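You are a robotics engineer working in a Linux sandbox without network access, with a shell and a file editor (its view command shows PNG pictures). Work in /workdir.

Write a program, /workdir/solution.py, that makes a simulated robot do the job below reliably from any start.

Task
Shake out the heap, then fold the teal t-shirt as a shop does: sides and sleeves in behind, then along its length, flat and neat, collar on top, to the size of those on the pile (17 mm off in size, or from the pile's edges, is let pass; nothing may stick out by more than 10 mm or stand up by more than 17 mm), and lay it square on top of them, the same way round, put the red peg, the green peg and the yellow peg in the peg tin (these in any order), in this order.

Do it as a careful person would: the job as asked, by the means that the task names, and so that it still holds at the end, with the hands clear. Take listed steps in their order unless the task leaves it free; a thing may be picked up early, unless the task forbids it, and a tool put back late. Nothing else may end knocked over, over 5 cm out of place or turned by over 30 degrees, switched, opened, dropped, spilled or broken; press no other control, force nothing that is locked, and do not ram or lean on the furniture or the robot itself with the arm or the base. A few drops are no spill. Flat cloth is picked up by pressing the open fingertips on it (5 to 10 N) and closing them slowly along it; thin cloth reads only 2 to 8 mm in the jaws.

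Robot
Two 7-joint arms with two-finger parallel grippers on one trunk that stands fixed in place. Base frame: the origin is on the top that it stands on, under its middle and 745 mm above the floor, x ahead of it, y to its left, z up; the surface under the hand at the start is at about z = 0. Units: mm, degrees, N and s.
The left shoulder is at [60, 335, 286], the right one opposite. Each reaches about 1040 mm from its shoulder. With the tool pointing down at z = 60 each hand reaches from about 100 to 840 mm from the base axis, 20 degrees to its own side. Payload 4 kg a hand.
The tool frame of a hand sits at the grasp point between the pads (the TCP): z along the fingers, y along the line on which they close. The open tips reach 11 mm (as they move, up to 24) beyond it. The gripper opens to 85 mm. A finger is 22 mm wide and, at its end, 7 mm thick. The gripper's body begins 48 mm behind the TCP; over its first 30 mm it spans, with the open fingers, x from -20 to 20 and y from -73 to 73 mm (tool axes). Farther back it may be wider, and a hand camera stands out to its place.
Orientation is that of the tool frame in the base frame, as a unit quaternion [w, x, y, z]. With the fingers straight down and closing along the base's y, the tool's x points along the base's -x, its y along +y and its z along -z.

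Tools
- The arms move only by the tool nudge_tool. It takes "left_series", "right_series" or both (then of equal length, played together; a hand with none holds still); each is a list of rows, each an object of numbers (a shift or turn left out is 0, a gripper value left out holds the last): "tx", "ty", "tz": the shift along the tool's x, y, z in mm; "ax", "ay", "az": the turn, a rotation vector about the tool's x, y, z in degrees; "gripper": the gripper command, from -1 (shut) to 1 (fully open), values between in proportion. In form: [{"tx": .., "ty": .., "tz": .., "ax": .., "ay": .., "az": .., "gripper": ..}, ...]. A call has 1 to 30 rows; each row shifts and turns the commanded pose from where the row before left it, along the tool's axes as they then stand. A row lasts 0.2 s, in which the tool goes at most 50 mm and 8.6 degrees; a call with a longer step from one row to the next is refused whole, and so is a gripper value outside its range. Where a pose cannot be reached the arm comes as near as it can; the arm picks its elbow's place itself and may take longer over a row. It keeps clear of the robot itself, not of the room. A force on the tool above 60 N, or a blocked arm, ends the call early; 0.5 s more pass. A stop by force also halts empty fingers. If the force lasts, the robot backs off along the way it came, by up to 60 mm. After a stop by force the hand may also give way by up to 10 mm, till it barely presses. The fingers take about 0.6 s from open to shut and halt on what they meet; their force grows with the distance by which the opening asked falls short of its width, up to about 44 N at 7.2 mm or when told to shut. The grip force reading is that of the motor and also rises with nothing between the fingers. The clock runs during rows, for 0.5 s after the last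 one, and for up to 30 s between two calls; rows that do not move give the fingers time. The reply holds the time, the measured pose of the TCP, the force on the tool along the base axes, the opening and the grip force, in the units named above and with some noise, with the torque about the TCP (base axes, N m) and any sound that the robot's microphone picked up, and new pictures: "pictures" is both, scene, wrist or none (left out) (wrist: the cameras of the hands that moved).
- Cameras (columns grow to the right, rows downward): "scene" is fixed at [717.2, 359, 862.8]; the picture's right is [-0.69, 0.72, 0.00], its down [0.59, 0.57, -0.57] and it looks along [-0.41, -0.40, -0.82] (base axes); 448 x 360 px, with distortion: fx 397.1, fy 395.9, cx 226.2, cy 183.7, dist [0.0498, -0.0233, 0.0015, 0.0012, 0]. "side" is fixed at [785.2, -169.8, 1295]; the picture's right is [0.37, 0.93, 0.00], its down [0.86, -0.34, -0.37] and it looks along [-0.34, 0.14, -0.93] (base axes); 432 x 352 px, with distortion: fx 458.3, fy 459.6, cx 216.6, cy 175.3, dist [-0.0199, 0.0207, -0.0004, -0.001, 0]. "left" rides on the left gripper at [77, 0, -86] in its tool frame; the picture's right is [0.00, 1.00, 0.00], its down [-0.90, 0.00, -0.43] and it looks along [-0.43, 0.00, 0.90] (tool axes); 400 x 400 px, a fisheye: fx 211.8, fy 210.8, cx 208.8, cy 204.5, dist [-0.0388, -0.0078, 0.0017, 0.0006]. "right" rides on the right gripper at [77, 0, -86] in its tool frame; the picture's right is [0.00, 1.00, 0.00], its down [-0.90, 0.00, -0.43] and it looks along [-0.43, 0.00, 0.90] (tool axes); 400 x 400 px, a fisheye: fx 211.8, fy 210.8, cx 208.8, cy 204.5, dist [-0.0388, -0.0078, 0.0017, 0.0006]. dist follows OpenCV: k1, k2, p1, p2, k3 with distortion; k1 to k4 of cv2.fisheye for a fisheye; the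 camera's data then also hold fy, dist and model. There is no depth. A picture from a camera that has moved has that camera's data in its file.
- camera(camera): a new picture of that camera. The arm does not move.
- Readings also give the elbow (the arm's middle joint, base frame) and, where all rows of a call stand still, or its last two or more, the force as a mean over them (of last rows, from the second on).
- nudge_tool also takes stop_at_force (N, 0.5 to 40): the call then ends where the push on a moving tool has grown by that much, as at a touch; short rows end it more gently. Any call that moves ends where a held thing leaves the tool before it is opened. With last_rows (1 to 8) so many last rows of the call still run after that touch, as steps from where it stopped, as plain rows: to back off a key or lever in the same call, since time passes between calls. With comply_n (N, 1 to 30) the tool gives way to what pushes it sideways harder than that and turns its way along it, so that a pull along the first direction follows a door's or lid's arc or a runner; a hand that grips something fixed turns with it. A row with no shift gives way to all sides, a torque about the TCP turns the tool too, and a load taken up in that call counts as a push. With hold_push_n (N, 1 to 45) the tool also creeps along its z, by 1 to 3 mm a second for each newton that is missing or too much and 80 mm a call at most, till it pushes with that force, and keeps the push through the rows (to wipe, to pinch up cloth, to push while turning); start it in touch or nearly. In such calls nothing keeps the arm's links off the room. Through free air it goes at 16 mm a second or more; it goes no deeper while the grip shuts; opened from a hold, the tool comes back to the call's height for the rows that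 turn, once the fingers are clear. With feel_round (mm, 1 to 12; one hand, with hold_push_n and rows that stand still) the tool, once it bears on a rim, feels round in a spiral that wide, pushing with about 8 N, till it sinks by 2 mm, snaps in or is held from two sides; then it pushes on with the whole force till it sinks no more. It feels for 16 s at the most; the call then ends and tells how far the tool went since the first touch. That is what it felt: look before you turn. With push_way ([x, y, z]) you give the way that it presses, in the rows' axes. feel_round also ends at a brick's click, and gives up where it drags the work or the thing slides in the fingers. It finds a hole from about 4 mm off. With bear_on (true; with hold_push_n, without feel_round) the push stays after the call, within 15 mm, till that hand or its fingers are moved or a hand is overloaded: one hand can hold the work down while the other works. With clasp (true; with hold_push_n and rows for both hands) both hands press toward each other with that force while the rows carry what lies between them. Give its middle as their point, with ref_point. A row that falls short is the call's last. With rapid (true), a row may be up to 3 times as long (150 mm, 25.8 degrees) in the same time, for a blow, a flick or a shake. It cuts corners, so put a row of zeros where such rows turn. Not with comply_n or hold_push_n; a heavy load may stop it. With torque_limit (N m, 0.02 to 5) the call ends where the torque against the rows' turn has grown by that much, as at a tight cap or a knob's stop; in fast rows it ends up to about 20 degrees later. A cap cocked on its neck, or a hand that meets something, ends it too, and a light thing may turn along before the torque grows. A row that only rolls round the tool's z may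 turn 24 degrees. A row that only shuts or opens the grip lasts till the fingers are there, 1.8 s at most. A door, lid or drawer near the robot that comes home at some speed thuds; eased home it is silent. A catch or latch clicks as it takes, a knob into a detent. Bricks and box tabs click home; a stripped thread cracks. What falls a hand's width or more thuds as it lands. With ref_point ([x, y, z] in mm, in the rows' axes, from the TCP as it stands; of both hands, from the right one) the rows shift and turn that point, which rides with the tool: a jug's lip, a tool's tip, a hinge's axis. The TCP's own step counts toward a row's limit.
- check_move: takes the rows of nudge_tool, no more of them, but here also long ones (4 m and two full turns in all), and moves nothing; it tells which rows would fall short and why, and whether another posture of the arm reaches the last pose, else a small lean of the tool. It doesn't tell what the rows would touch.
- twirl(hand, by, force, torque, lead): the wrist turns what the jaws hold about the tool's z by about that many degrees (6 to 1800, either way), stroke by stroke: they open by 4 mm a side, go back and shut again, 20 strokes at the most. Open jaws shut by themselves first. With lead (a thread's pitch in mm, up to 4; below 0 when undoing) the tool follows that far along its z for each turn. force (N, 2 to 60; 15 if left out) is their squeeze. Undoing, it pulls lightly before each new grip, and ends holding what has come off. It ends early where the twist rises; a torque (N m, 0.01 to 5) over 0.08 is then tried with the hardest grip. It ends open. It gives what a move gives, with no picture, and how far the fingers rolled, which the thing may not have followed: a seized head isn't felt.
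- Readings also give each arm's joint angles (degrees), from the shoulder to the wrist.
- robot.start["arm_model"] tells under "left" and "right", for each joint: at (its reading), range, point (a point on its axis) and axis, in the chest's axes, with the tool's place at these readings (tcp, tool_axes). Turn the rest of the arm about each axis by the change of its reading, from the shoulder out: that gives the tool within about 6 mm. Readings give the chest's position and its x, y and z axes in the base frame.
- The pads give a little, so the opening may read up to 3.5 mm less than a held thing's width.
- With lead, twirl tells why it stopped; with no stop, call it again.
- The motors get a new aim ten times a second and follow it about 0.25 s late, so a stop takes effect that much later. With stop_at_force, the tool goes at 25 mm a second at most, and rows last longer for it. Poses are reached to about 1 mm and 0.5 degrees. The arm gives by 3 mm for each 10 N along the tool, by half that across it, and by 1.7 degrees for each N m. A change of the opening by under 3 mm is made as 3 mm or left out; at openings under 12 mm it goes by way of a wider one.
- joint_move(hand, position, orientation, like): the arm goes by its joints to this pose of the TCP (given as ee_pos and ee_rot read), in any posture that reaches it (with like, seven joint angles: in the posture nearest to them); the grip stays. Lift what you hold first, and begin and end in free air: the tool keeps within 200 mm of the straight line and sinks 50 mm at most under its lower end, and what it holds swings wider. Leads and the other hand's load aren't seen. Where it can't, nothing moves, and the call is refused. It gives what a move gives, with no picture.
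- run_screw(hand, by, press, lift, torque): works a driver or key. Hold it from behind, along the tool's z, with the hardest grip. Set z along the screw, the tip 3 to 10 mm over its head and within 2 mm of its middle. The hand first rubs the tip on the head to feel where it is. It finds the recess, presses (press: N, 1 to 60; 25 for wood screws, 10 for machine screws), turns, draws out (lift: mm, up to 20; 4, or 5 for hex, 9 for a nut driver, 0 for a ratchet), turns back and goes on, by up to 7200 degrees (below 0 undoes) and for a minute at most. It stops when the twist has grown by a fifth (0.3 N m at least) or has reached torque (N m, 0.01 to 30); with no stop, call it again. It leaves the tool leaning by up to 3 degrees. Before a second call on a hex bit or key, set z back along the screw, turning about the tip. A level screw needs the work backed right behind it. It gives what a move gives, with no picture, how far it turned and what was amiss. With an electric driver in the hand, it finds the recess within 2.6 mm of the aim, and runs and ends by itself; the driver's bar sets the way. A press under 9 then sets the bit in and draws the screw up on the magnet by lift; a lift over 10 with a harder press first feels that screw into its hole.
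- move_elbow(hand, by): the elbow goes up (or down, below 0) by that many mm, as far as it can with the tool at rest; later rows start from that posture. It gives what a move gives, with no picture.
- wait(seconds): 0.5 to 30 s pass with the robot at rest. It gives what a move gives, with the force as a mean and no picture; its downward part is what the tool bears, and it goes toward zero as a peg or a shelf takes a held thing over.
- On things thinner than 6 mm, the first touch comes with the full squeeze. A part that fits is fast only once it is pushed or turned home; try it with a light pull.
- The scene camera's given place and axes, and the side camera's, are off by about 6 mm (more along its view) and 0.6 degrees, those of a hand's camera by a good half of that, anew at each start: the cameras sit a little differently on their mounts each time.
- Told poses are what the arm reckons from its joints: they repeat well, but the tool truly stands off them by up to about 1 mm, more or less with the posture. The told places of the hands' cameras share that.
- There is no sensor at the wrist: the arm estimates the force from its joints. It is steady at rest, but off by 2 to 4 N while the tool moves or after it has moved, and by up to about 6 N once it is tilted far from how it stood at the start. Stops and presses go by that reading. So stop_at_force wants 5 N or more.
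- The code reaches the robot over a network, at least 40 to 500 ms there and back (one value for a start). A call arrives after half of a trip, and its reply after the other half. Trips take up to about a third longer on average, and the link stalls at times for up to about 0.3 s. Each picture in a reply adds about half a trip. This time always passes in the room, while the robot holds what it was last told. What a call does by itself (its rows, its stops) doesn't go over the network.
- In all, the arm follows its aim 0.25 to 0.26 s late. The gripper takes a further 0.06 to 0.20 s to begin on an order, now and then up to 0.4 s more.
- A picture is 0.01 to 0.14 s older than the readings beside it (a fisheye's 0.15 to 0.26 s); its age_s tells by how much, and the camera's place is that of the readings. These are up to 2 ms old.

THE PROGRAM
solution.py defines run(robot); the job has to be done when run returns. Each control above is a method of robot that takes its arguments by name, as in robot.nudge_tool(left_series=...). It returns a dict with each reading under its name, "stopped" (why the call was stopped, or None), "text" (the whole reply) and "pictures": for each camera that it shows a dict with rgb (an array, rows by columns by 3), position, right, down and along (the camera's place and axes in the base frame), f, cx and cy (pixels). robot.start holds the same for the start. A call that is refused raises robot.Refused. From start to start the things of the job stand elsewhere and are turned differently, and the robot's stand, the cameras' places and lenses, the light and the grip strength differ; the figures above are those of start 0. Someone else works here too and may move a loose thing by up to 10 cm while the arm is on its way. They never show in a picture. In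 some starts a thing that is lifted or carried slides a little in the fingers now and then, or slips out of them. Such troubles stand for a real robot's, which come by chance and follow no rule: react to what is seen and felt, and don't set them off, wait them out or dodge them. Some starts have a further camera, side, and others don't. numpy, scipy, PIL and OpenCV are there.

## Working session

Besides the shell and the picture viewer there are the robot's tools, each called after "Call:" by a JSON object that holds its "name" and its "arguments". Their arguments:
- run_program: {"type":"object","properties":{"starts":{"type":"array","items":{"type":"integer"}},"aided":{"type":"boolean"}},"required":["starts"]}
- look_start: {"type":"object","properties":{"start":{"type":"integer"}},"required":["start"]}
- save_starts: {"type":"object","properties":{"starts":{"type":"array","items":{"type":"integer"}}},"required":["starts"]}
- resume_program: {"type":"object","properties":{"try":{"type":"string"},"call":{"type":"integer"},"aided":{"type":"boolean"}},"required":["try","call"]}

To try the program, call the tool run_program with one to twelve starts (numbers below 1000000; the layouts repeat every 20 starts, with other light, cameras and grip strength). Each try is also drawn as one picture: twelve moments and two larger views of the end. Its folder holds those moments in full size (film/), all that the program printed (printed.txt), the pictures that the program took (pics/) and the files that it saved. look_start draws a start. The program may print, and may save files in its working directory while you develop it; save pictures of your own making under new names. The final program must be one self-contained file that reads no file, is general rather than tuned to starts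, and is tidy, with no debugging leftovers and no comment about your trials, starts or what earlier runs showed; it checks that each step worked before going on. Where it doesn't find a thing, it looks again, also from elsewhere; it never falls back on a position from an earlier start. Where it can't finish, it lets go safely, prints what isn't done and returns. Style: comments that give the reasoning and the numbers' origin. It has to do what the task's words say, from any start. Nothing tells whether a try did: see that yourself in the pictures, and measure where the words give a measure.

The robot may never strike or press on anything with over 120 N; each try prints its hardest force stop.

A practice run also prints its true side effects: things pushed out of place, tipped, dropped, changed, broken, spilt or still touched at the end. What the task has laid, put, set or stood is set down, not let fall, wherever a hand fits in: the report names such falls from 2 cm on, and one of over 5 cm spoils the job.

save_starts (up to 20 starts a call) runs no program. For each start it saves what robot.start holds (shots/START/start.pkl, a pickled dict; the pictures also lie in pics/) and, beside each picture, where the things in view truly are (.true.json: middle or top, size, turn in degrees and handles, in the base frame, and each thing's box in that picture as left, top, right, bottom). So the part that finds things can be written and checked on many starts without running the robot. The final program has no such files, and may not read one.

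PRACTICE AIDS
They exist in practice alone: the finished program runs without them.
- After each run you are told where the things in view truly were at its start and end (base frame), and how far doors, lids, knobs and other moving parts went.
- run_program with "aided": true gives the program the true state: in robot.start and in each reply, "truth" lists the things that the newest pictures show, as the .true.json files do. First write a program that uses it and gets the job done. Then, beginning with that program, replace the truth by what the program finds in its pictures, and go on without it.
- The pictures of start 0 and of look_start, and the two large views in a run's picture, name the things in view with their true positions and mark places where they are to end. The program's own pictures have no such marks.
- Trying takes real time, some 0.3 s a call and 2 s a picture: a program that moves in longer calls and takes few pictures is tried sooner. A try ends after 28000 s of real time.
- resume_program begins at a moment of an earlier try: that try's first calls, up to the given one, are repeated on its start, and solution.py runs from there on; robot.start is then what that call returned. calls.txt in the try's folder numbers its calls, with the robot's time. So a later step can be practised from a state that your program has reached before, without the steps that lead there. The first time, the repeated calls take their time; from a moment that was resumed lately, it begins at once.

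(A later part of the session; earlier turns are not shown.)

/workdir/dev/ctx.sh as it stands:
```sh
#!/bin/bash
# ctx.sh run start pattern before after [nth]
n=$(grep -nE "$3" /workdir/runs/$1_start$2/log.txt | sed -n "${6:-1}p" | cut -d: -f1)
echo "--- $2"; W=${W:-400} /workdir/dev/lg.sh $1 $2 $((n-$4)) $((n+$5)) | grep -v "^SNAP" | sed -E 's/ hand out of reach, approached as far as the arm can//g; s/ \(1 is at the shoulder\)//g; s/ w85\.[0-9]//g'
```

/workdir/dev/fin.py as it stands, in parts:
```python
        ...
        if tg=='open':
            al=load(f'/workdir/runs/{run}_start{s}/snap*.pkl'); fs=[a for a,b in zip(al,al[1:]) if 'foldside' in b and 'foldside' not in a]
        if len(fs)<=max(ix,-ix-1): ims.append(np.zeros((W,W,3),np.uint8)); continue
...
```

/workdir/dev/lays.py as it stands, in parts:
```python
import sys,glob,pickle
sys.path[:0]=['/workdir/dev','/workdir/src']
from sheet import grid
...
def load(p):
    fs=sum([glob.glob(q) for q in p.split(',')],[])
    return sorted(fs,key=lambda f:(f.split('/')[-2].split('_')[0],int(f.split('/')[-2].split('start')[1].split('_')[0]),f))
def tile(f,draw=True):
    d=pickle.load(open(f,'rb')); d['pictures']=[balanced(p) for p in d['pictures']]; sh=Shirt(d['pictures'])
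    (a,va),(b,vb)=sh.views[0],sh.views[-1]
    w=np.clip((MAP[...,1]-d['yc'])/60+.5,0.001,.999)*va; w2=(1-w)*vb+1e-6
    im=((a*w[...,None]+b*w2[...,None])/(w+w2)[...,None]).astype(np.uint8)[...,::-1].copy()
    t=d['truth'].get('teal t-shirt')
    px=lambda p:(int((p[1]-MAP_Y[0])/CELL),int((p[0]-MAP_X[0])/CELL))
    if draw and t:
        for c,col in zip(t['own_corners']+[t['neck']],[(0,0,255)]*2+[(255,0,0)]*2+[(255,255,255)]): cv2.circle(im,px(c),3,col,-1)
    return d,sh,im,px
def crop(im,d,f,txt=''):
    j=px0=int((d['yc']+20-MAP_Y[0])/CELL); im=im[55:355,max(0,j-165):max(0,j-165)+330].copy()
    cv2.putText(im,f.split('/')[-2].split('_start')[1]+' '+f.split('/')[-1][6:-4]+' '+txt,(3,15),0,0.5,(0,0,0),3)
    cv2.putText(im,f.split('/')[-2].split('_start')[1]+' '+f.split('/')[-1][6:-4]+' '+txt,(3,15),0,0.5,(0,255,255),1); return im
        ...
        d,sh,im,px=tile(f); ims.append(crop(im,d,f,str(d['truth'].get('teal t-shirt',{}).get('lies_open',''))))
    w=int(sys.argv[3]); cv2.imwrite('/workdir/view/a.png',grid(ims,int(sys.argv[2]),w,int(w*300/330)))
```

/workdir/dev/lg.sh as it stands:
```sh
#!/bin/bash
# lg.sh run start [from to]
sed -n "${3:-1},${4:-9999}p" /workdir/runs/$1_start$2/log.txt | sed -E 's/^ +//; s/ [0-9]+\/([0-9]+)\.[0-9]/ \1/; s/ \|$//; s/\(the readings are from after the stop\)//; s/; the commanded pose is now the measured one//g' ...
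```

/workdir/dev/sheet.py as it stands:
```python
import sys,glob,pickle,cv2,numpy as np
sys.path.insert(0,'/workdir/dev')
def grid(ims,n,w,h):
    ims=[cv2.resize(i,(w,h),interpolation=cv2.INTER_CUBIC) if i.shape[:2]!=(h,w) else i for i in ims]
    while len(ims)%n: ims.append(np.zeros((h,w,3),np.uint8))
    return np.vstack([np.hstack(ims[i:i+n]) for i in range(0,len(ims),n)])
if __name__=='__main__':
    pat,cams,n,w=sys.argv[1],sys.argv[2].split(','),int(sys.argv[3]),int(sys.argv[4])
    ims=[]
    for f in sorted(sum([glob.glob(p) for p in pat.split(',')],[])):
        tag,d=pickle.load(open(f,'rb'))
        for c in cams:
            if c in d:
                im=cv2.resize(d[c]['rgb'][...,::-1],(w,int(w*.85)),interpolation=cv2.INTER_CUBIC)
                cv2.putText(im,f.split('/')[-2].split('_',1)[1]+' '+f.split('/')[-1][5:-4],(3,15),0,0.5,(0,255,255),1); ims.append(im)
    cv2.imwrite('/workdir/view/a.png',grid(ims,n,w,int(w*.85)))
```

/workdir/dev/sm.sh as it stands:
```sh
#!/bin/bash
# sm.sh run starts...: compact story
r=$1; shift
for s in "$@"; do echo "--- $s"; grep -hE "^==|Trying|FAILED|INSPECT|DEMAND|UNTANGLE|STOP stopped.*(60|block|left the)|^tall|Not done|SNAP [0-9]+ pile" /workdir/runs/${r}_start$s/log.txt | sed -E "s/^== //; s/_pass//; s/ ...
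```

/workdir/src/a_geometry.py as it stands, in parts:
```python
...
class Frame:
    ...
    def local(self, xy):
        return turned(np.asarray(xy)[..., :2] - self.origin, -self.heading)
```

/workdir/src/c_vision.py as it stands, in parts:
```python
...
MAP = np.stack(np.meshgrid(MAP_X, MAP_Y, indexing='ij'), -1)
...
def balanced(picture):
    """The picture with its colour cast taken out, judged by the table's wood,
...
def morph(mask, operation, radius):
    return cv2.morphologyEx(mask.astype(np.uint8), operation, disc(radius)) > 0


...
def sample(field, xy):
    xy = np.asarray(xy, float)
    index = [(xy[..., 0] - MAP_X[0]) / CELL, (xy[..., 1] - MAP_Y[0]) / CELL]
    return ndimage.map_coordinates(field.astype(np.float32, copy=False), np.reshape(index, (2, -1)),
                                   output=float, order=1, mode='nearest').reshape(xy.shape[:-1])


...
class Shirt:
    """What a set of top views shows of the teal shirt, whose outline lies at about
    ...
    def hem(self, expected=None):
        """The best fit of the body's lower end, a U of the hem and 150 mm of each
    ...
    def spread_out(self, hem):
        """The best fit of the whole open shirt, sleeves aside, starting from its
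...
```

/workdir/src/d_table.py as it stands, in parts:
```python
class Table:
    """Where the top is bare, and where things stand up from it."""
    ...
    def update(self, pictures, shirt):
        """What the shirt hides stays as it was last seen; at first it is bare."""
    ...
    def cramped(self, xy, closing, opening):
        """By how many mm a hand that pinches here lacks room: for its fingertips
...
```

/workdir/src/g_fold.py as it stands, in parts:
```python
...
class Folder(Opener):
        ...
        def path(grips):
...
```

```bash
cd /workdir && dev/sm.sh 010 20 27 28 30 31 32 33 35 36 37 38 39
```

```text
--- 20
tip;#19 hoist stopped in row 3 (left hand): the held thing left the tool; ;! a move stopped in row 3 (left hand): the held thing left the tool; the commanded pose is now the measured one;abandon;tip;hem;lay_across;hem;fold_side;fold_side;DEMAND {size: 8.4};fold_length;DEMAND {size: 5.7};transfer;INSPECT {size: 8.2, edges: 11.3, sticks out: 3.5, stands up: 17.0};top87;INSPECT {size: 8.3, edges: 11.3, sticks out: 3.5, stands up: 14.0};top87;transfer;INSPECT {size: 6.1, edges: 10.5, sticks out: 3.5, stands up: 14.0};top86;
--- 27
tip;#19 hoist stopped in row 4 (left hand): the held thing left the tool; ;! a move stopped in row 4 (left hand): the held thing left the tool; the commanded pose is now the measured one;abandon;tip;hem;lay_across;hem;fold_side;fold_side;DEMAND {size: 3.0};fold_length;DEMAND {size: 4.0};transfer;INSPECT {size: 9.0, edges: 17.4, sticks out: 3.7, stands up: 17.0};top90;tall 0.5634674922600619;fetch;abandon;
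--- 28
tip;hem;lay_across;hem;fold_side;fold_side;DEMAND {size: 2.0};fold_length;DEMAND {size: 8.5};transfer;INSPECT {size: 7.8, edges: 9.7, sticks out: 3.9, stands up: 12.0};top86;
--- 30
tip;hem;lay_across;hem;fold_side;fold_side;DEMAND {size: 2.0};fold_length;UNTANGLE;FAILED a move fell short;abandon;#78 look stopped in row 12 (right hand): the force on the tool passed;UNTANGLE;hem;! a move fell short;abandon;#89 abandon stopped in row 16 (right hand): the arm was blocked; the com;! a move stopped in row 16 (right hand): the arm was blocked; the commanded pose is now the measured one;hem;#98 hem stopped in row 6 (right hand): the held thing left the tool;;! a move stopped in row 6 (right hand): the held thing left the tool; the commanded pose is now the measured one;abandon;tip;hem;tip;tip;tip;hem;fold_side;fold_side;DEMAND {size: -1.7};fold_length;DEMAND {size: 2.5};transfer;INSPECT {size: 8.8, edges: 12.5, sticks out: 9.2, stands up: 13.0};top84;INSPECT {size: 8.8, edges: 11.7, sticks out: 8.5, stands up: 13.0};top84;transfer;
--- 31
tip;hem;lay_across;hem;fold_side;fold_side;DEMAND {size: 0.8};fold_length;DEMAND {size: 9.7};transfer;INSPECT {size: 12.4, edges: 8.9, sticks out: 5.8, stands up: 19.0};top91;
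--- 32
tip;#18 pinch stopped in row 7 (left hand): the held thing left the tool; ;! the left hand got too little cloth;abandon;tip;hem;lay_across;hem;fold_side;fold_side;DEMAND {size: 4.9};fold_length;DEMAND {size: 7.8};transfer;FAILED a move fell short;abandon;hem;#93 hoist stopped in row 11 (right hand): the arm was blocked; the com;! a move stopped in row 11 (right hand): the arm was blocked; the commanded pose is now the measured one;abandon;#96 release stopped in row 2 (left hand): the force on the tool passed i;! a move stopped in row 2 (left hand): the force on the tool passed its limit at 60 N (the readings are from after the stop); the commanded pose is now the measured one;tip;tip;hem;fold_side;fold_side;DEMAND {size: 7.8};fold_length;DEMAND {size: 4.3};transfer;FAILED a move fell short;abandon;tall 0.0;fetch;#184 touch_down stopped in row 14 (right hand): the force on the tool change;abandon;
--- 33
tip;! the left hand got too little cloth;abandon;#20 look stopped in row 3 (left hand): the held thing left the tool; ;UNTANGLE;tip;hem;lay_across;hem;fold_side;fold_side;DEMAND {size: 4.9};fold_length;DEMAND {size: 4.1};transfer;INSPECT {size: 18.5, edges: 18.0, sticks out: 3.3, stands up: 18.0};top88;tall 0.5575732899022802;fetch;abandon;
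--- 35
tip;tip;hem;hem;lay_across;hem;fold_side;fold_side;DEMAND {size: 0.8};fold_length;DEMAND {size: 7.7};transfer;INSPECT {size: 10.4, edges: 12.4, sticks out: 6.1, stands up: 20.0};top91;INSPECT {size: 10.4, edges: 12.4, sticks out: 6.1, stands up: 19.0};top91;transfer;INSPECT {size: 22.3, edges: 20.0, sticks out: 9.8, stands up: 15.0};top87;
--- 36
tip;hem;fold_side;fold_side;DEMAND {size: -3.1};fold_length;FAILED a move fell short;abandon;hem;#66 hoist stopped in row 14 (right hand): the held thing left the tool;! a move stopped in row 14 (right hand): the held thing left the tool; the commanded pose is now the measured one;abandon;tip;tip;hem;tip;tip;hem;! the right hand got too little cloth;abandon;hem;hem;lay_across;hem;fold_side;fold_side;DEMAND {size: -1.2};fold_length;FAILED a move fell short;abandon;
--- 37
tip;tip;hem;lay_across;hem;fold_side;fold_side;FAILED a move fell short;abandon;tip;tip;tip;tip;tip;tip;hem;shoulder;fold_side;fold_side;DEMAND {size: -1.5};fold_length;DEMAND {size: 2.1};transfer;INSPECT {size: 11.0, edges: 12.0, sticks out: 11.1, stands up: 16.0};top85;
--- 38
tip;hem;shoulder;fold_side;fold_side;DEMAND {size: 5.0};fold_length;DEMAND {size: 6.5};transfer;FAILED a move fell short;abandon;hem;#89 hoist stopped in row 11 (left hand): the held thing left the tool;;! a move stopped in row 11 (left hand): the held thing left the tool; the commanded pose is now the measured one;abandon;tip;tip;hem;fold_side;fold_side;DEMAND {size: 1.6};fold_length;DEMAND {size: 13.2};transfer;FAILED a move fell short;abandon;tall 0.0;fetch;abandon;
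--- 39
tip;! the cloth has slipped from the left hand;abandon;tip;hem;lay_across;hem;fold_side;fold_side;DEMAND {size: 5.1};fold_length;DEMAND {size: 12.4};transfer;INSPECT {size: 6.7, edges: 13.1, sticks out: 3.7, stands up: 17.0};top89;INSPECT {size: 7.0, edges: 13.1, sticks out: 3.8, stands up: 18.0};top89;transfer;INSPECT {size: 9.4, edges: 12.1, sticks out: 6.8, stands up: 15.0};top87;
```

```bash
cd /workdir && cat > /tmp/sp.py <<'E'
import sys
sys.path[:0]=['/workdir/dev']
from lays import *
ims=[]
for f in load('/workdir/runs/*/snap*_shoulderpass.pkl'):
    al=load('/'.join(f.split('/')[:-1])+'/snap*.pkl'); prev=al[al.index(f)-1]
    for g in (prev,f):
        d,sh,im,px=tile(g); t=d['truth'].get('teal t-shirt',{}); ims.append(crop(im,d,g,f"top{t.get('top_z',0):.0f}"))
cv2.imwrite('/workdir/view/a.png',grid(ims,4,440,400))
E
python3 /tmp/sp.py
```

```text
(no output)
```

View /workdir/view/a.png

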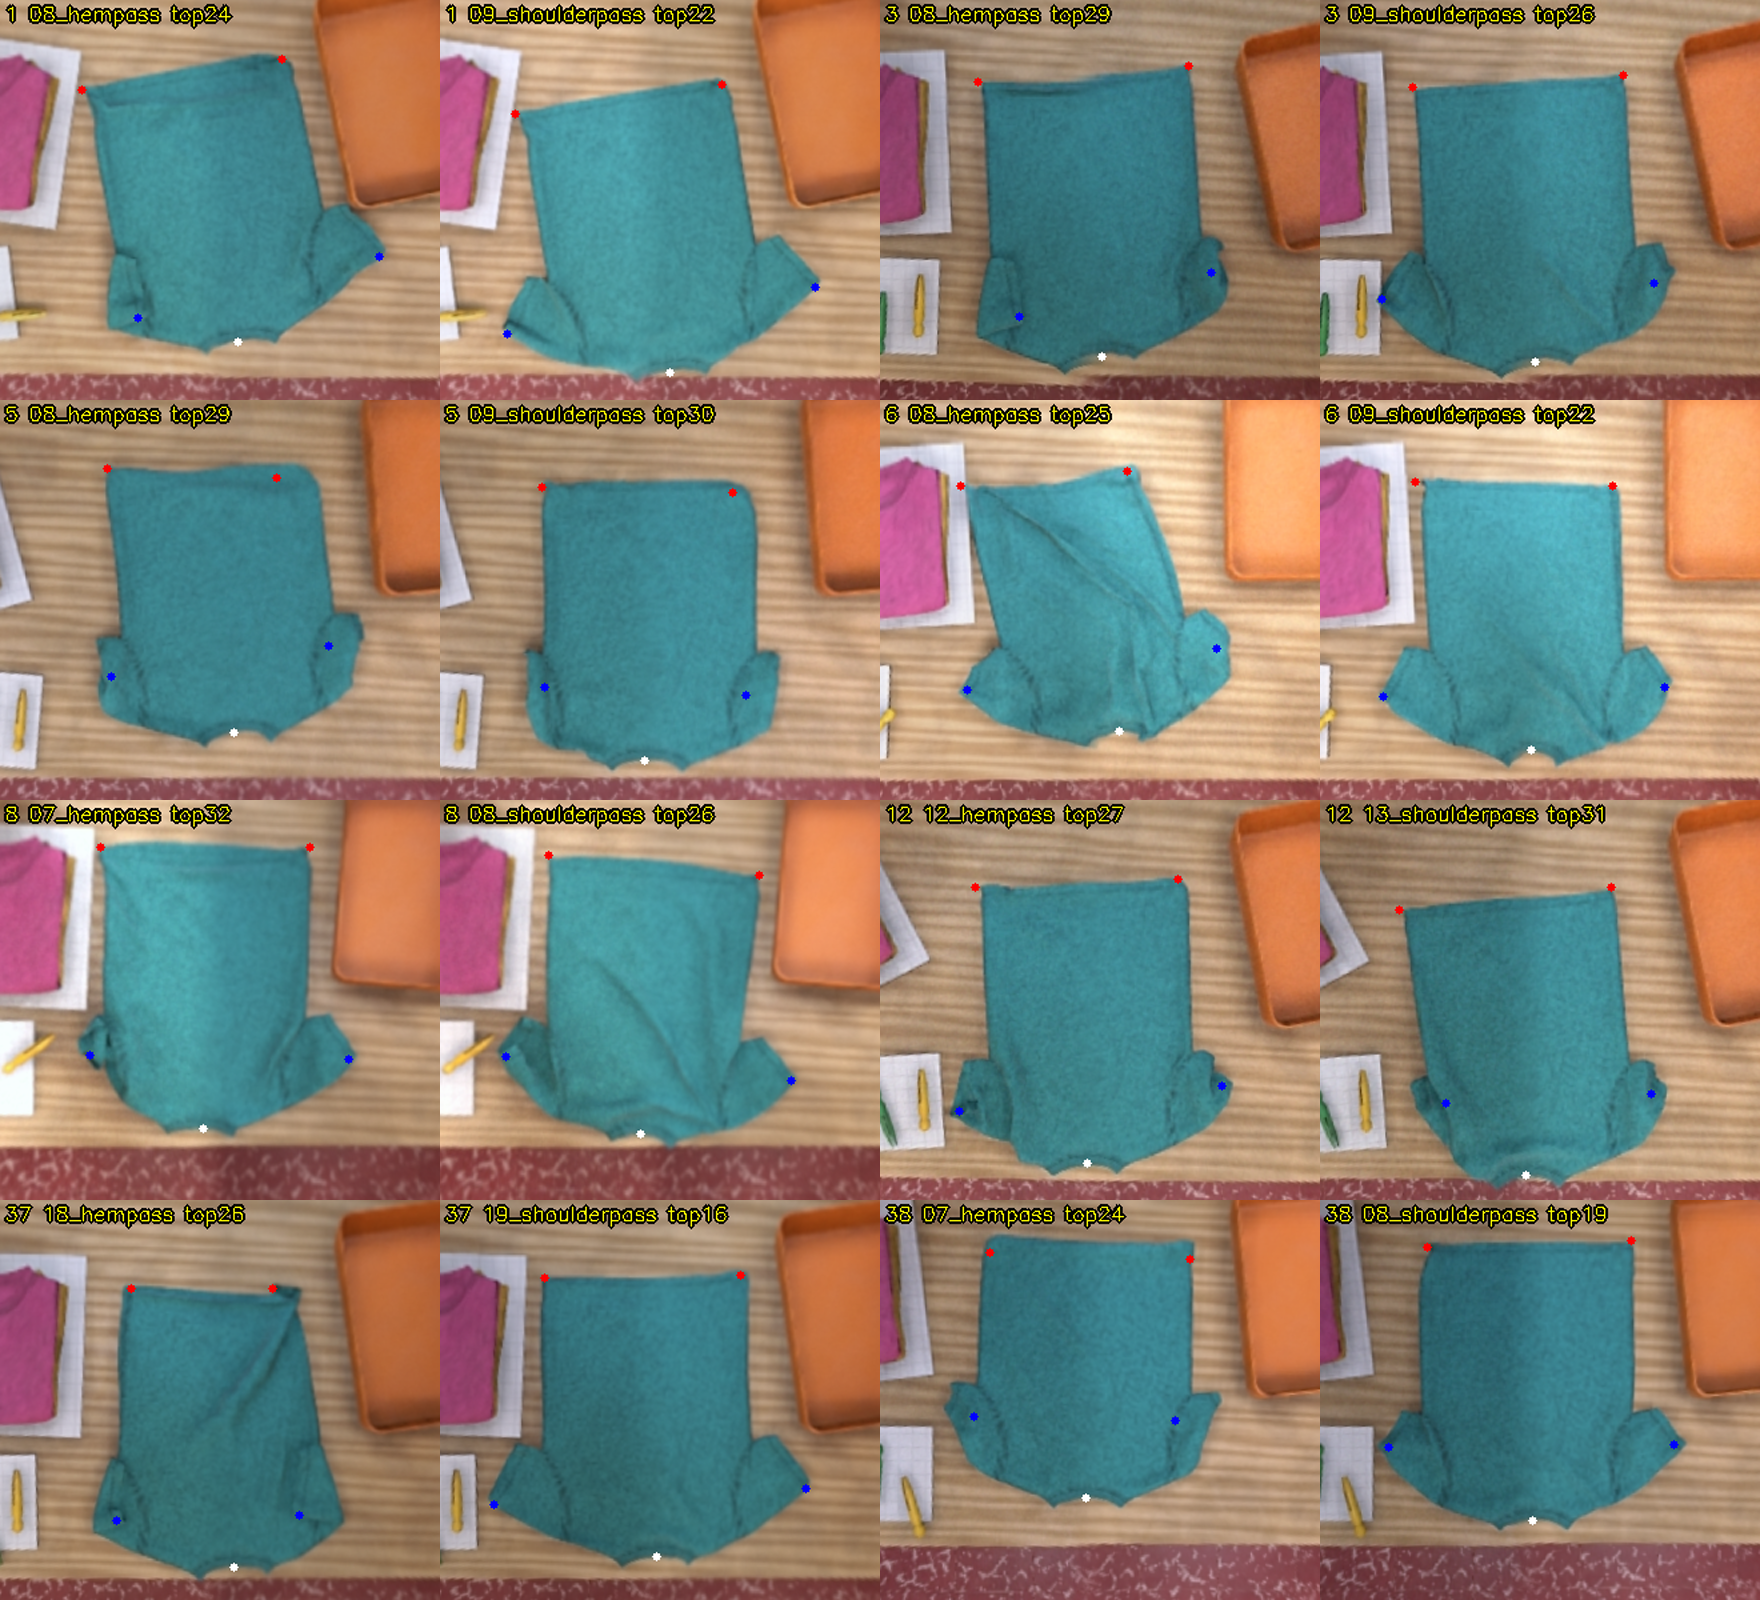

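```bash
cd /workdir && dev/ctx.sh 010 36 "FAILED" 5 1; dev/ctx.sh 010 37 "FAILED" 6 1; dev/ctx.sh 010 32 "FAILED" 4 1; dev/ctx.sh 010 38 "FAILED" 4 1; grep -h LANE runs/010*/log.txt runs/009*/log.txt | cut -c1-40; tail -5 runs/010_start36/calls.txt
```

```text
--- 36
#55 144 pinch n16 L[657,117,37] w46.4 f[0,0,0] j[9,61,-103] e501 R[652,-22,36] w46.4 f[1,-1,-1] j[27,70,-106] e459
#56 145 pinch n2 L[658,118,26] w46.4 f[0,-1,4] j[9,59,-104] e496 R[653,-23,26] w46.8 f[0,-1,2] j[28,69,-105] e451
#57 147 pinch n8 L[637,118,29] w4.3 f[1,-1,4] j[9,56,-104] e515 R[634,-22,29] w3.6 f[1,0,4] j[28,65,-104] e471
#58 152 fold_length n23 L[237,123,38] w4.3 f[2,0,5] j[22,10,-151] e645 R[236,-16,38] w3.6 f[1,1,4] j[29,18,-134] e627
#59 154 release n9 L[211,123,36] w30.4 f[0,0,0] j[21,13,-153] e645 R[201,-17,38] w30.4 f[0,0,0] j[31,18,-138] e628 |left: row 6 (row 6: the arm would meet the other arm; short by 7.0 mm and 1.0 degrees)
FAILED a move fell short
== abandon
--- 37
#61 173 look n12 L[389,198,400] f[0,-2,-2] j[-18,91,-24] e704 R[389,-71,399] f[0,0,-1] j[13,93,-36] e693
edges -1 [93. 94. 93. 91. 88. 88. 83.]
== fold_side
#63 177 pinch n12 L[628,267,37] w40.3 f[0,-2,-1] j[-12,51,-14] e543 R[335,220,39] w40.3 f[1,0,0] j[8,58,-59] e518
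#64 178 pinch n2 L[628,268,26] w40.9 f[1,-2,4] j[-12,49,-14] e538 R[338,222,36] w41.6 f[-3,-1,18] j[7,54,-57] e521
FAILED a move fell short
== abandon
--- 32
#81 225 pinch n15 L[414,29,38] w56.4 f[0,-1,2] j[24,39,-94] e591 R[421,-111,37] w56.0 f[2,0,1] j[7,31,-110] e616
#82 226 pinch n2 L[414,29,27] w56.8 f[0,-1,10] j[24,38,-94] e585 R[420,-112,27] w56.8 f[-1,0,8] j[7,30,-109] e610
#83 229 pinch n8 L[389,34,31] w7.6 f[1,0,6] j[24,35,-95] e598 R[396,-113,31] w8.4 f[3,2,8] j[6,27,-112] e621
#84 237 transfer n26 L[194,-379,312] w7.6 f[8,-14,-1] j[24,57,-148] e610 R[255,-543,314] w8.0 f[-7,12,0] j[-117,105,-78] e542 |left: row 24 (row 24: the arm would meet the other arm; short by 24.0 mm and 1.0 degrees)
FAILED a move fell short
== abandon
--- 38
#76 216 pinch n2 L[420,11,27] w56.8 f[0,2,7] j[26,41,-102] e575 R[415,-132,26] w57.2 f[-2,-2,9] j[9,28,-112] e614
#77 219 pinch n8 L[396,11,32] w7.6 f[4,-1,8] j[26,39,-103] e587 R[392,-128,32] w7.2 f[3,0,8] j[10,26,-114] e623
#78 225 transfer n23 L[158,-361,317] w7.2 f[0,0,-1] j[24,85,-151] e568 R[181,-508,319] w6.8 f[0,0,0] j[54,95,-79] e603
#79 226 transfer n15 L[158,-362,297] w7.2 f[2,-1,-1] j[24,84,-150] e560 R[181,-510,284] w6.8 f[0,2,-2] j[57,90,-80] e596 |left: row 2 (row 2: the arm would meet the other arm; short by 14.0 mm and 1.0 degrees)
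FAILED a move fell short
== abandon
LANE [220. 231.] 0.0 errors {'left': arr
LANE [265. 207.] 6.0 errors {'left': arr
LANE [220. -51.] 0.0 errors {'left': arr
LANE [265. -54.] 0.0 errors {'left': arr
LANE [270.  -9.] 3.0 errors {'left': arr
LANE [265. -60.] 0.0 errors {'left': arr
LANE [270.   0.] 0.0 errors {'left': arr
LANE [270.   3.] 0.0 errors {'left': arr
LANE [245.  66.] -3.0 errors {'left': ar
LANE [270.  63.] 0.0 errors {'left': arr
LANE [215. -48.] 0.0 errors {'left': arr
LANE [265.  51.] 3.0 errors {'left': arr
LANE [265. -63.] 0.0 errors {'left': arr
LANE [265. -21.] 6.0 errors {'left': arr
LANE [265. -78.] 3.0 errors {'left': arr
LANE [215. -66.] 3.0 errors {'left': arr
LANE [265.  -9.] 0.0 errors {'left': arr
LANE [265. 210.] 6.0 errors {'left': arr
LANE [220. -27.] 0.0 errors {'left': arr
181 447.9 s nudge_tool
182 450.3 s nudge_tool
183 450.4 s check_move
184 453.8 s nudge_tool
185 456.6 s nudge_tool
```

```bash
cd /workdir && cat > /tmp/sl.py <<'E'
import sys
sys.path[:0]=['/workdir/dev']
from lays import *
for f in load('/workdir/runs/010*/snap*_shoulderpass.pkl,/workdir/runs/010*/snap*_hempass.pkl,/workdir/runs/008*/snap*_shoulderpass.pkl,/workdir/runs/008*/snap*_hempass.pkl'):
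    d=pickle.load(open(f,'rb')); ps=d['pictures'] if d.get('done') else [balanced(p) for p in d['pictures']]
    sh=Shirt(ps); h,w,m=sh.hem(); F,fa=sh.spread_out(h)
    if m>7 or fa['short']>40: continue
    u,v=F.local(MAP[sh.mask]).T; t=d['truth']['teal t-shirt']
    r=[(s*v)[u>230].max() for s in (1,-1)]; a=[((s*v>165)&(u>200)).sum()*4 for s in (1,-1)]
    tips=F.local(np.array(t['own_corners'])[2:]); tips=tips[np.argsort(-tips[:,1])]
    print(f.split('/')[-2][:3],f.split('start')[1][:22].ljust(24),'top',round(t['top_z']),'reach',np.round(r),'area',a,'tips',tips.round().tolist(),round(w),{k[:3]:round(x) for k,x in fa.items()})
E
python3 /tmp/sl.py
```

```text
008 0/snap_006_hempass.pkl   top 29 reach [211. 217.] area [np.int64(4420), np.int64(4304)] tips [[314.0, 170.0], [309.0, -211.0]] 320 {'nar': -4, 'sho': -9, 'ske': 14, 'rag': 5, 'cre': 4}
008 0/snap_010_hempass.pkl   top 24 reach [249. 237.] area [np.int64(7452), np.int64(6028)] tips [[309.0, 236.0], [315.0, -236.0]] 317 {'nar': -2, 'sho': 7, 'ske': 25, 'rag': 4, 'cre': 5}
008 1/snap_008_hempass.pkl   top 24 reach [241. 188.] area [np.int64(6492), np.int64(1584)] tips [[331.0, 232.0], [358.0, -141.0]] 315 {'nar': -1, 'sho': -4, 'ske': 3, 'rag': 6, 'cre': 4}
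008 1/snap_009_shoulderpas   top 22 reach [242. 235.] area [np.int64(6624), np.int64(6224)] tips [[337.0, 236.0], [328.0, -232.0]] 318 {'nar': -3, 'sho': -9, 'ske': 8, 'rag': 5, 'cre': 3}
008 2/snap_005_hempass.pkl   top 30 reach [198. 204.] area [np.int64(3200), np.int64(3076)] tips [[298.0, 166.0], [293.0, -184.0]] 316 {'nar': 1, 'sho': 2, 'ske': 11, 'rag': 6, 'cre': 2}
008 3/snap_008_hempass.pkl   top 29 reach [196. 184.] area [np.int64(2592), np.int64(1188)] tips [[301.0, 171.0], [352.0, -120.0]] 318 {'nar': -2, 'sho': -2, 'ske': 6, 'rag': 5, 'cre': 4}
008 3/snap_009_shoulderpas   top 26 reach [218. 232.] area [np.int64(4376), np.int64(5252)] tips [[310.0, 188.0], [317.0, -220.0]] 318 {'nar': -2, 'sho': -6, 'ske': 2, 'rag': 5, 'cre': 3}
008 4/snap_005_hempass.pkl   top 30 reach [225. 210.] area [np.int64(4864), np.int64(3968)] tips [[307.0, 204.0], [339.0, -203.0]] 313 {'nar': 2, 'sho': -5, 'ske': 5, 'rag': 5, 'cre': 4}
008 5/snap_006_hempass.pkl   top 25 reach [239. 250.] area [np.int64(6108), np.int64(7344)] tips [[308.0, 232.0], [298.0, -244.0]] 310 {'nar': 3, 'sho': 24, 'ske': 20, 'rag': 10, 'cre': 5}
008 5/snap_008_hempass.pkl   top 29 reach [204. 202.] area [np.int64(3264), np.int64(3912)] tips [[283.0, 149.0], [298.0, -178.0]] 316 {'nar': 0, 'sho': 7, 'ske': 27, 'rag': 6, 'cre': 3}
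008 5/snap_009_shoulderpas   top 30 reach [196. 186.] area [np.int64(3380), np.int64(2252)] tips [[323.0, 146.0], [309.0, -156.0]] 318 {'nar': -1, 'sho': -13, 'ske': 2, 'rag': 4, 'cre': 4}
008 6/snap_008_hempass.pkl   top 25 reach [197. 218.] area [np.int64(2724), np.int64(3316)] tips [[310.0, 174.0], [272.0, -204.0]] 277 {'nar': 38, 'sho': 13, 'ske': 39, 'rag': 8, 'cre': 8}
008 6/snap_009_shoulderpas   top 22 reach [215. 224.] area [np.int64(4316), np.int64(4752)] tips [[318.0, 204.0], [315.0, -218.0]] 300 {'nar': 17, 'sho': -1, 'ske': 23, 'rag': 4, 'cre': 3}
008 6/snap_011_hempass.pkl   top 29 reach [200. 190.] area [np.int64(3696), np.int64(2304)] tips [[330.0, 170.0], [311.0, -173.0]] 305 {'nar': 12, 'sho': -7, 'ske': 21, 'rag': 5, 'cre': 3}
008 7/snap_008_hempass.pkl   top 33 reach [215. 237.] area [np.int64(3728), np.int64(6296)] tips [[329.0, 193.0], [324.0, -235.0]] 308 {'nar': 6, 'sho': -8, 'ske': 7, 'rag': 7, 'cre': 4}
008 8/snap_007_hempass.pkl   top 32 reach [226. 192.] area [np.int64(4840), np.int64(1344)] tips [[324.0, 215.0], [320.0, -174.0]] 312 {'nar': 4, 'sho': -11, 'ske': 11, 'rag': 11, 'cre': 4}
008 8/snap_008_shoulderpas   top 26 reach [232. 216.] area [np.int64(5444), np.int64(3956)] tips [[315.0, 226.0], [308.0, -202.0]] 315 {'nar': 4, 'sho': -2, 'ske': 13, 'rag': 7, 'cre': 6}
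008 9/snap_011_hempass.pkl   top 29 reach [190. 200.] area [np.int64(2296), np.int64(3120)] tips [[297.0, 172.0], [290.0, -166.0]] 316 {'nar': 0, 'sho': 0, 'ske': 25, 'rag': 6, 'cre': 6}
008 12/snap_012_hempass.pk   top 27 reach [211. 212.] area [np.int64(3504), np.int64(3952)] tips [[313.0, 195.0], [336.0, -199.0]] 313 {'nar': 5, 'sho': -14, 'ske': 16, 'rag': 8, 'cre': 4}
008 12/snap_013_shoulderpa   top 31 reach [206. 178.] area [np.int64(3312), np.int64(500)] tips [[313.0, 181.0], [294.0, -126.0]] 318 {'nar': 0, 'sho': -8, 'ske': 2, 'rag': 7, 'cre': 4}
008 14/snap_005_hempass.pk   top 29 reach [196. 244.] area [np.int64(2636), np.int64(6548)] tips [[308.0, 153.0], [321.0, -228.0]] 321 {'nar': -5, 'sho': -5, 'ske': 9, 'rag': 3, 'cre': 3}
010 20/snap_009_hempass.pk   top 27 reach [195. 242.] area [np.int64(2440), np.int64(6532)] tips [[347.0, 146.0], [335.0, -231.0]] 324 {'nar': -7, 'sho': -8, 'ske': 5, 'rag': 6, 'cre': 6}
010 27/snap_009_hempass.pk   top 31 reach [182. 192.] area [np.int64(1332), np.int64(2264)] tips [[361.0, 121.0], [335.0, -150.0]] 314 {'nar': 0, 'sho': -17, 'ske': 6, 'rag': 3, 'cre': 5}
010 28/snap_008_hempass.pk   top 27 reach [211. 245.] area [np.int64(4740), np.int64(6832)] tips [[305.0, 188.0], [331.0, -237.0]] 316 {'nar': -1, 'sho': -6, 'ske': 6, 'rag': 8, 'cre': 4}
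010 30/snap_008_hempass.pk   top 24 reach [204. 244.] area [np.int64(4408), np.int64(7324)] tips [[333.0, 174.0], [346.0, -236.0]] 322 {'nar': -7, 'sho': -18, 'ske': 4, 'rag': 3, 'cre': 2}
010 30/snap_016_hempass.pk   top 28 reach [161. 236.] area [np.int64(0), np.int64(5724)] tips [[309.0, 117.0], [335.0, -226.0]] 300 {'nar': 17, 'sho': -9, 'ske': 18, 'rag': 7, 'cre': 6}
010 30/snap_020_hempass.pk   top 24 reach [203. 202.] area [np.int64(3144), np.int64(3248)] tips [[337.0, 173.0], [293.0, -143.0]] 306 {'nar': 8, 'sho': 3, 'ske': 13, 'rag': 3, 'cre': 3}
010 31/snap_008_hempass.pk   top 29 reach [233. 200.] area [np.int64(5688), np.int64(3096)] tips [[319.0, 217.0], [342.0, -166.0]] 321 {'nar': -4, 'sho': -16, 'ske': 7, 'rag': 5, 'cre': 5}
010 32/snap_009_hempass.pk   top 28 reach [246. 207.] area [np.int64(6772), np.int64(3132)] tips [[333.0, 238.0], [349.0, -177.0]] 317 {'nar': -2, 'sho': -10, 'ske': 7, 'rag': 4, 'cre': 6}
010 32/snap_019_hempass.pk   top 29 reach [204. 217.] area [np.int64(3960), np.int64(4588)] tips [[315.0, 179.0], [362.0, -203.0]] 321 {'nar': -5, 'sho': -18, 'ske': 11, 'rag': 4, 'cre': 3}
010 33/snap_009_hempass.pk   top 31 reach [186. 209.] area [np.int64(1084), np.int64(3592)] tips [[355.0, 131.0], [350.0, -180.0]] 317 {'nar': -1, 'sho': -13, 'ske': 8, 'rag': 5, 'cre': 7}
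010 35/snap_008_hempass.pk   top 37 reach [214. 205.] area [np.int64(5032), np.int64(2892)] tips [[350.0, 201.0], [374.0, -176.0]] 319 {'nar': -3, 'sho': -16, 'ske': 5, 'rag': 8, 'cre': 5}
010 35/snap_010_hempass.pk   top 25 reach [201. 241.] area [np.int64(2692), np.int64(7536)] tips [[357.0, 164.0], [329.0, -236.0]] 316 {'nar': -2, 'sho': -18, 'ske': 3, 'rag': 5, 'cre': 4}
010 36/snap_007_hempass.pk   top 30 reach [217. 207.] area [np.int64(4008), np.int64(2980)] tips [[310.0, 194.0], [296.0, -192.0]] 320 {'nar': -5, 'sho': -7, 'ske': 10, 'rag': 4, 'cre': 6}
010 36/snap_014_hempass.pk   top 27 reach [209. 237.] area [np.int64(3624), np.int64(3944)] tips [[306.0, 151.0], [262.0, -225.0]] 315 {'nar': 0, 'sho': 10, 'ske': 61, 'rag': 8, 'cre': 7}
010 36/snap_018_hempass.pk   top 36 reach [216. 185.] area [np.int64(4816), np.int64(1728)] tips [[299.0, 214.0], [301.0, -161.0]] 319 {'nar': -4, 'sho': -6, 'ske': 14, 'rag': 6, 'cre': 8}
010 36/snap_020_hempass.pk   top 25 reach [234. 230.] area [np.int64(5544), np.int64(5776)] tips [[344.0, 231.0], [346.0, -224.0]] 319 {'nar': -3, 'sho': -11, 'ske': 14, 'rag': 10, 'cre': 5}
010 37/snap_009_hempass.pk   top 28 reach [203. 175.] area [np.int64(2984), np.int64(408)] tips [[361.0, 178.0], [355.0, -113.0]] 324 {'nar': -7, 'sho': -16, 'ske': 7, 'rag': 3, 'cre': 7}
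010 37/snap_018_hempass.pk   top 26 reach [180. 197.] area [np.int64(848), np.int64(2452)] tips [[347.0, 113.0], [338.0, -160.0]] 284 {'nar': 27, 'sho': -7, 'ske': 37, 'rag': 9, 'cre': 8}
010 37/snap_019_shoulderpa   top 16 reach [242. 239.] area [np.int64(7084), np.int64(6596)] tips [[325.0, 237.0], [340.0, -231.0]] 314 {'nar': 2, 'sho': -12, 'ske': 14, 'rag': 7, 'cre': 2}
010 38/snap_007_hempass.pk   top 24 reach [206. 209.] area [np.int64(2732), np.int64(3656)] tips [[270.0, 138.0], [271.0, -164.0]] 320 {'nar': -5, 'sho': 23, 'ske': 10, 'rag': 6, 'cre': 3}
010 38/snap_008_shoulderpa   top 19 reach [239. 225.] area [np.int64(5920), np.int64(4272)] tips [[305.0, 222.0], [310.0, -207.0]] 323 {'nar': -7, 'sho': -8, 'ske': 5, 'rag': 7, 'cre': 4}
010 38/snap_018_hempass.pk   top 27 reach [227. 201.] area [np.int64(5476), np.int64(3900)] tips [[336.0, 211.0], [310.0, -171.0]] 317 {'nar': -1, 'sho': -14, 'ske': 15, 'rag': 4, 'cre': 3}
010 39/snap_009_hempass.pk   top 28 reach [210. 200.] area [np.int64(3092), np.int64(2216)] tips [[361.0, 177.0], [354.0, -168.0]] 317 {'nar': -1, 'sho': -11, 'ske': 13, 'rag': 8, 'cre': 7}
```

```bash
cd /workdir && cat > /tmp/t4.py <<'E'
import sys
sys.path[:0]=['/workdir/dev']
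from lays import *
d=pickle.load(open('/workdir/runs/010_start37/snap_010_foldside.pkl','rb'))
T=Table()
for f in load('/workdir/runs/010_start37/snap_00*.pkl,/workdir/runs/010_start37/snap_010*.pkl'):
    e=pickle.load(open(f,'rb'))
    if len(e['pictures'])==2: sh=Shirt(e['pictures']); T.update(e['pictures'],sh)
print({k:{a:v[a] for a in ('centre','size','yaw') if a in v} for k,v in d['truth'].items() if 'tray' in k or 'basket' in k or 'pink' in k or 'board' in k or 'tub' in k})
print(list(d['truth']))
for y in range(210,300,10): print(y, sample(T.headroom,[338,y]).round(), sample(T.room,[338,y]).round(), sample(sh.depth,[338,y]).round())
print(T.cramped(np.array([338,222.]),90,40))
dd,sh,im,px=tile('/workdir/runs/010_start37/snap_010_foldside.pkl')
im[T.tall&~morph(T.tall,cv2.MORPH_ERODE,2)]=(255,255,255); cv2.circle(im,px((338,222)),3,(0,0,0),-1)
cv2.imwrite('/workdir/view/a.png',cv2.resize(im[:,200:650],None,fx=2,fy=2))
E
python3 /tmp/t4.py
```

```text
{'folded pink t-shirt': {'centre': [373.0, -245.0, 40.0], 'size': [189.0, 229.0, 21.0], 'yaw': 89.0}, 'peg board': {'centre': [603.0, -332.0, 5.0], 'size': [280.0, 140.0, 9.0], 'yaw': 91.0}, 'linen board': {'centre': [366.0, -242.0, 5.0], 'size': [240.0, 270.0, 9.0], 'yaw': 88.0}, 'washing tray': {'centre': [334.0, 382.0, 30.0], 'size': [295.0, 225.0, 60.0], 'yaw': -172.0}}
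['teal t-shirt', 'red peg', 'green peg', 'yellow peg', 'peg tin', 'folded pink t-shirt', 'peg board', 'folded yellow t-shirt', 'linen board', 'washing tray']
210 51.0 51.0 29.0
220 41.0 41.0 19.0
230 31.0 31.0 9.0
240 21.0 21.0 -1.0
250 11.0 11.0 -11.0
260 1.0 1.0 -21.0
270 -8.0 -8.0 -31.0
280 -18.0 -18.0 -41.0
290 -28.0 -28.0 -51.0
17.0
```

View /workdir/view/a.png

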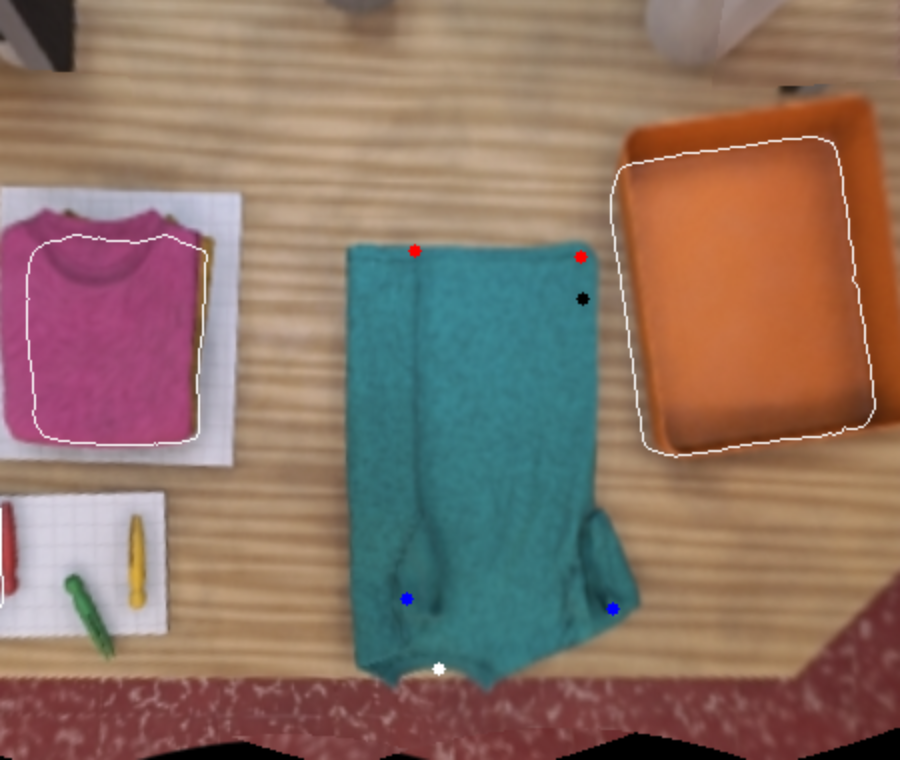

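```bash
cd /workdir && dev/ctx.sh 010 32 "^ +#96 " 9 3; dev/ctx.sh 010 30 "^ +#89 " 6 3;  dev/ctx.sh 010 33 "UNTANGLE" 6 4; dev/ctx.sh 010 20 "#19 hoist" 3 5
```

```text
--- 32
== hem_pass
#90 258 pinch n17 L[409,16,36] w40.0 f[0,0,3] j[28,41,-114] e585 R[428,-127,37] w40.8 f[0,-1,1] j[6,31,-103] e616
#91 259 pinch n2 L[408,17,28] w40.4 f[1,-2,9] j[28,40,-114] e580 R[430,-126,26] w40.8 f[-1,0,8] j[6,29,-102] e610
#92 262 pinch n8 L[402,16,30] w4.4 f[4,-1,9] j[28,39,-114] e584 R[423,-127,28] w6.8 f[2,1,6] j[6,28,-102] e614
#93 265 hoist n11 L[423,44,503] w2.4 f[2,-16,1] j[36,105,-109] e687 R[425,-158,503] w4.0 f[-1,14,-2] j[12,105,-100] e700 STOP stopped in row 11 (right hand): the arm was blocked |stops so far: 1 |stopped in row 11 (right hand): the arm was blocked
Trying again: a move stopped in row 11 (right hand): the arm was blocked
== abandon
#94 266 abandon n1 L[423,44,502] w2.4 f[2,-15,1] j[36,105,-109] e687 R[425,-158,503] w4.0 f[-1,14,-2] j[12,105,-100] e700 |stops so far: 1
#95 269 abandon n16 L[290,38,42] w2.4 f[2,-26,1] j[25,27,-106] e629 R[292,-161,40] w4.0 f[2,25,2] j[4,12,-113] e655 |stops so far: 1
#96 270 release n5 L[290,37,42] w34.4 f[1,2,0] j[24,27,-106] e629 R[292,-162,40] w34.0 f[0,0,0] j[4,13,-112] e655 STOP stopped in row 2 (left hand): the force on the tool passed its limit at 60 N  |stops so far: 2, the hardest at 60 N |stopped in row 2 (left hand): the force on the tool passed its limit at 60 N (the readings are from after the stop)
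Trying again: a move stopped in row 2 (left hand): the force on the tool passed its limit at 60 N 
#97 274 look n17 L[390,74,400] f[0,0,2] j[25,94,-32] e692 R[388,-194,399] f[0,0,0] j[10,91,-21] e705 |stops so far: 2, the hardest at 60 N
#98 275 repose n0 L[390,75,400] f[0,0,1] j[25,93,-31] e692 R[388,-194,399] f[0,0,0] j[10,91,-21] e705 |stops so far: 2, the hardest at 60 N
--- 30
#85 241 pinch n2 L[447,-140,30] w40.5 f[0,0,11] j[-1,55,-50] e519 R[254,-129,25] w40.7 f[-1,0,8] j[-2,10,-52] e643 |stops so far: 1, the hardest at 60 N
#86 244 pinch n8 L[448,-132,32] w3.2 f[0,-1,9] j[-1,54,-50] e525 R[255,-120,27] w3.2 f[1,-3,9] j[-2,12,-52] e644 |stops so far: 1, the hardest at 60 N
#87 247 hoist n14 L[430,75,500] w2.8 f[1,-30,-1] j[17,104,-113] e691 R[434,-182,499] w3.2 f[0,30,1] j[-31,104,71] e696 |stops so far: 1, the hardest at 60 N
Trying again: a move fell short
== abandon
#88 248 abandon n1 L[431,76,500] w2.8 f[0,-30,-1] j[17,104,-113] e691 R[434,-182,499] w3.2 f[0,30,1] j[-31,104,71] e696 |stops so far: 1, the hardest at 60 N
#89 252 abandon n16 L[299,72,45] w2.4 f[0,-13,1] j[8,20,-122] e645 R[302,-167,40] w3.2 f[-1,11,0] j[-14,8,27] e652 STOP stopped in row 16 (right hand): the arm was blocked |stops so far: 2, the hardest at 60 N |stopped in row 16 (right hand): the arm was blocked
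Trying again: a move stopped in row 16 (right hand): the arm was blocked
#90 255 release n5 L[296,80,132] w34.4 f[0,0,0] j[16,38,-127] e684 R[299,-177,128] w34.0 f[0,0,0] j[-39,31,42] e692 |stops so far: 2, the hardest at 60 N
#91 258 look n15 L[389,80,400] w84.8 f[1,0,1] j[6,92,-36] e695 R[390,-189,400] f[0,0,2] j[-31,91,-28] e703 |stops so far: 2, the hardest at 60 N
--- 33
#17 60 pinch n2 L[467,67,30] w42.0 f[0,-3,14] j[-4,36,-40] e590 R[500,-103,28] w40.7 f[0,0,11] j[21,41,-108] e575
#18 62 pinch n8 L[467,65,29] w0.0 f[0,2,10] j[-4,37,-41] e587 R[495,-102,30] w6.0 f[1,0,9] j[21,41,-109] e578
Trying again: the left hand got too little cloth
== abandon
#19 63 release n5 L[467,65,29] w0.0 f[0,2,11] j[-4,37,-41] e587 R[493,-102,116] w34.0 f[0,1,0] j[26,52,-113] e618
#20 65 look n19 L[465,64,130] w0.0 f[0,-1,1] j[-4,52,-40] e634 R[494,-102,144] w34.0 f[0,1,0] j[27,57,-114] e628 STOP stopped in row 3 (left hand): the held thing left the tool |stopped in row 3 (left hand): the held thing left the tool
UNTANGLE
#21 66 untangle n2 L[465,65,220] w0.0 f[0,0,1] j[-5,66,-39] e658 R[494,-102,144] w34.0 f[0,2,0] j[27,57,-114] e628
#22 67 untangle n2 L[465,64,220] w0.0 f[0,0,2] j[-5,66,-39] e657 R[493,-102,234] w34.0 f[0,0,-1] j[29,70,-117] e652
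#23 71 repose n0 L[401,440,320] w0.0 f[0,-1,0] j[18,77,21] e703 R[493,-102,234] w34.0 f[0,0,-1] j[29,70,-117] e651
#24 78 repose n0 L[401,439,320] w0.0 f[1,-1,0] j[18,77,20] e703 R[400,-440,320] w34.0 f[2,0,1] j[24,76,21] e703
--- 20sed: invalid option -- '3'
Usage: sed [OPTION]... {script-only-if-no-other-script} [input-file]...

  -n, --quiet, --silent
                 suppress automatic printing of pattern space
      --debug
                 annotate program execution
  -e script, --expression=script
                 add the script to the commands to be executed
  -f script-file, --file=script-file
                 add the contents of script-file to the commands to be executed
  --follow-symlinks
                 follow symlinks when processing in place
  -i[SUFFIX], --in-place[=SUFFIX]
                 edit files in place (makes backup if SUFFIX supplied)
  -l N, --line-length=N
                 specify the desired line-wrap length for the 'l' command
  --posix
                 disable all GNU extensions.
  -E, -r, --regexp-extended
                 use extended regular expressions in the script
                 (for portability use POSIX -E).
  -s, --separate
                 consider files as separate rather than as a single,
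                 continuous long stream.
      --sandbox
                 operate in sandbox mode (disable e/r/w commands).
  -u, --unbuffered
                 load minimal amounts of data from the input files and flush
                 the output buffers more often
  -z, --null-data
                 separate lines by NUL characters
      --help     display this help and exit
      --version  output version information and exit

If no -e, --expression, -f, or --file option is given, then the first
non-option argument is taken as the sed script to interpret.  All
remaining arguments are names of input files; if no input files are
specified, then the standard input is read.

GNU sed home page: <https://www.gnu.org/software/sed/>.
General help using GNU software: <https://www.gnu.org/gethelp/>.
```

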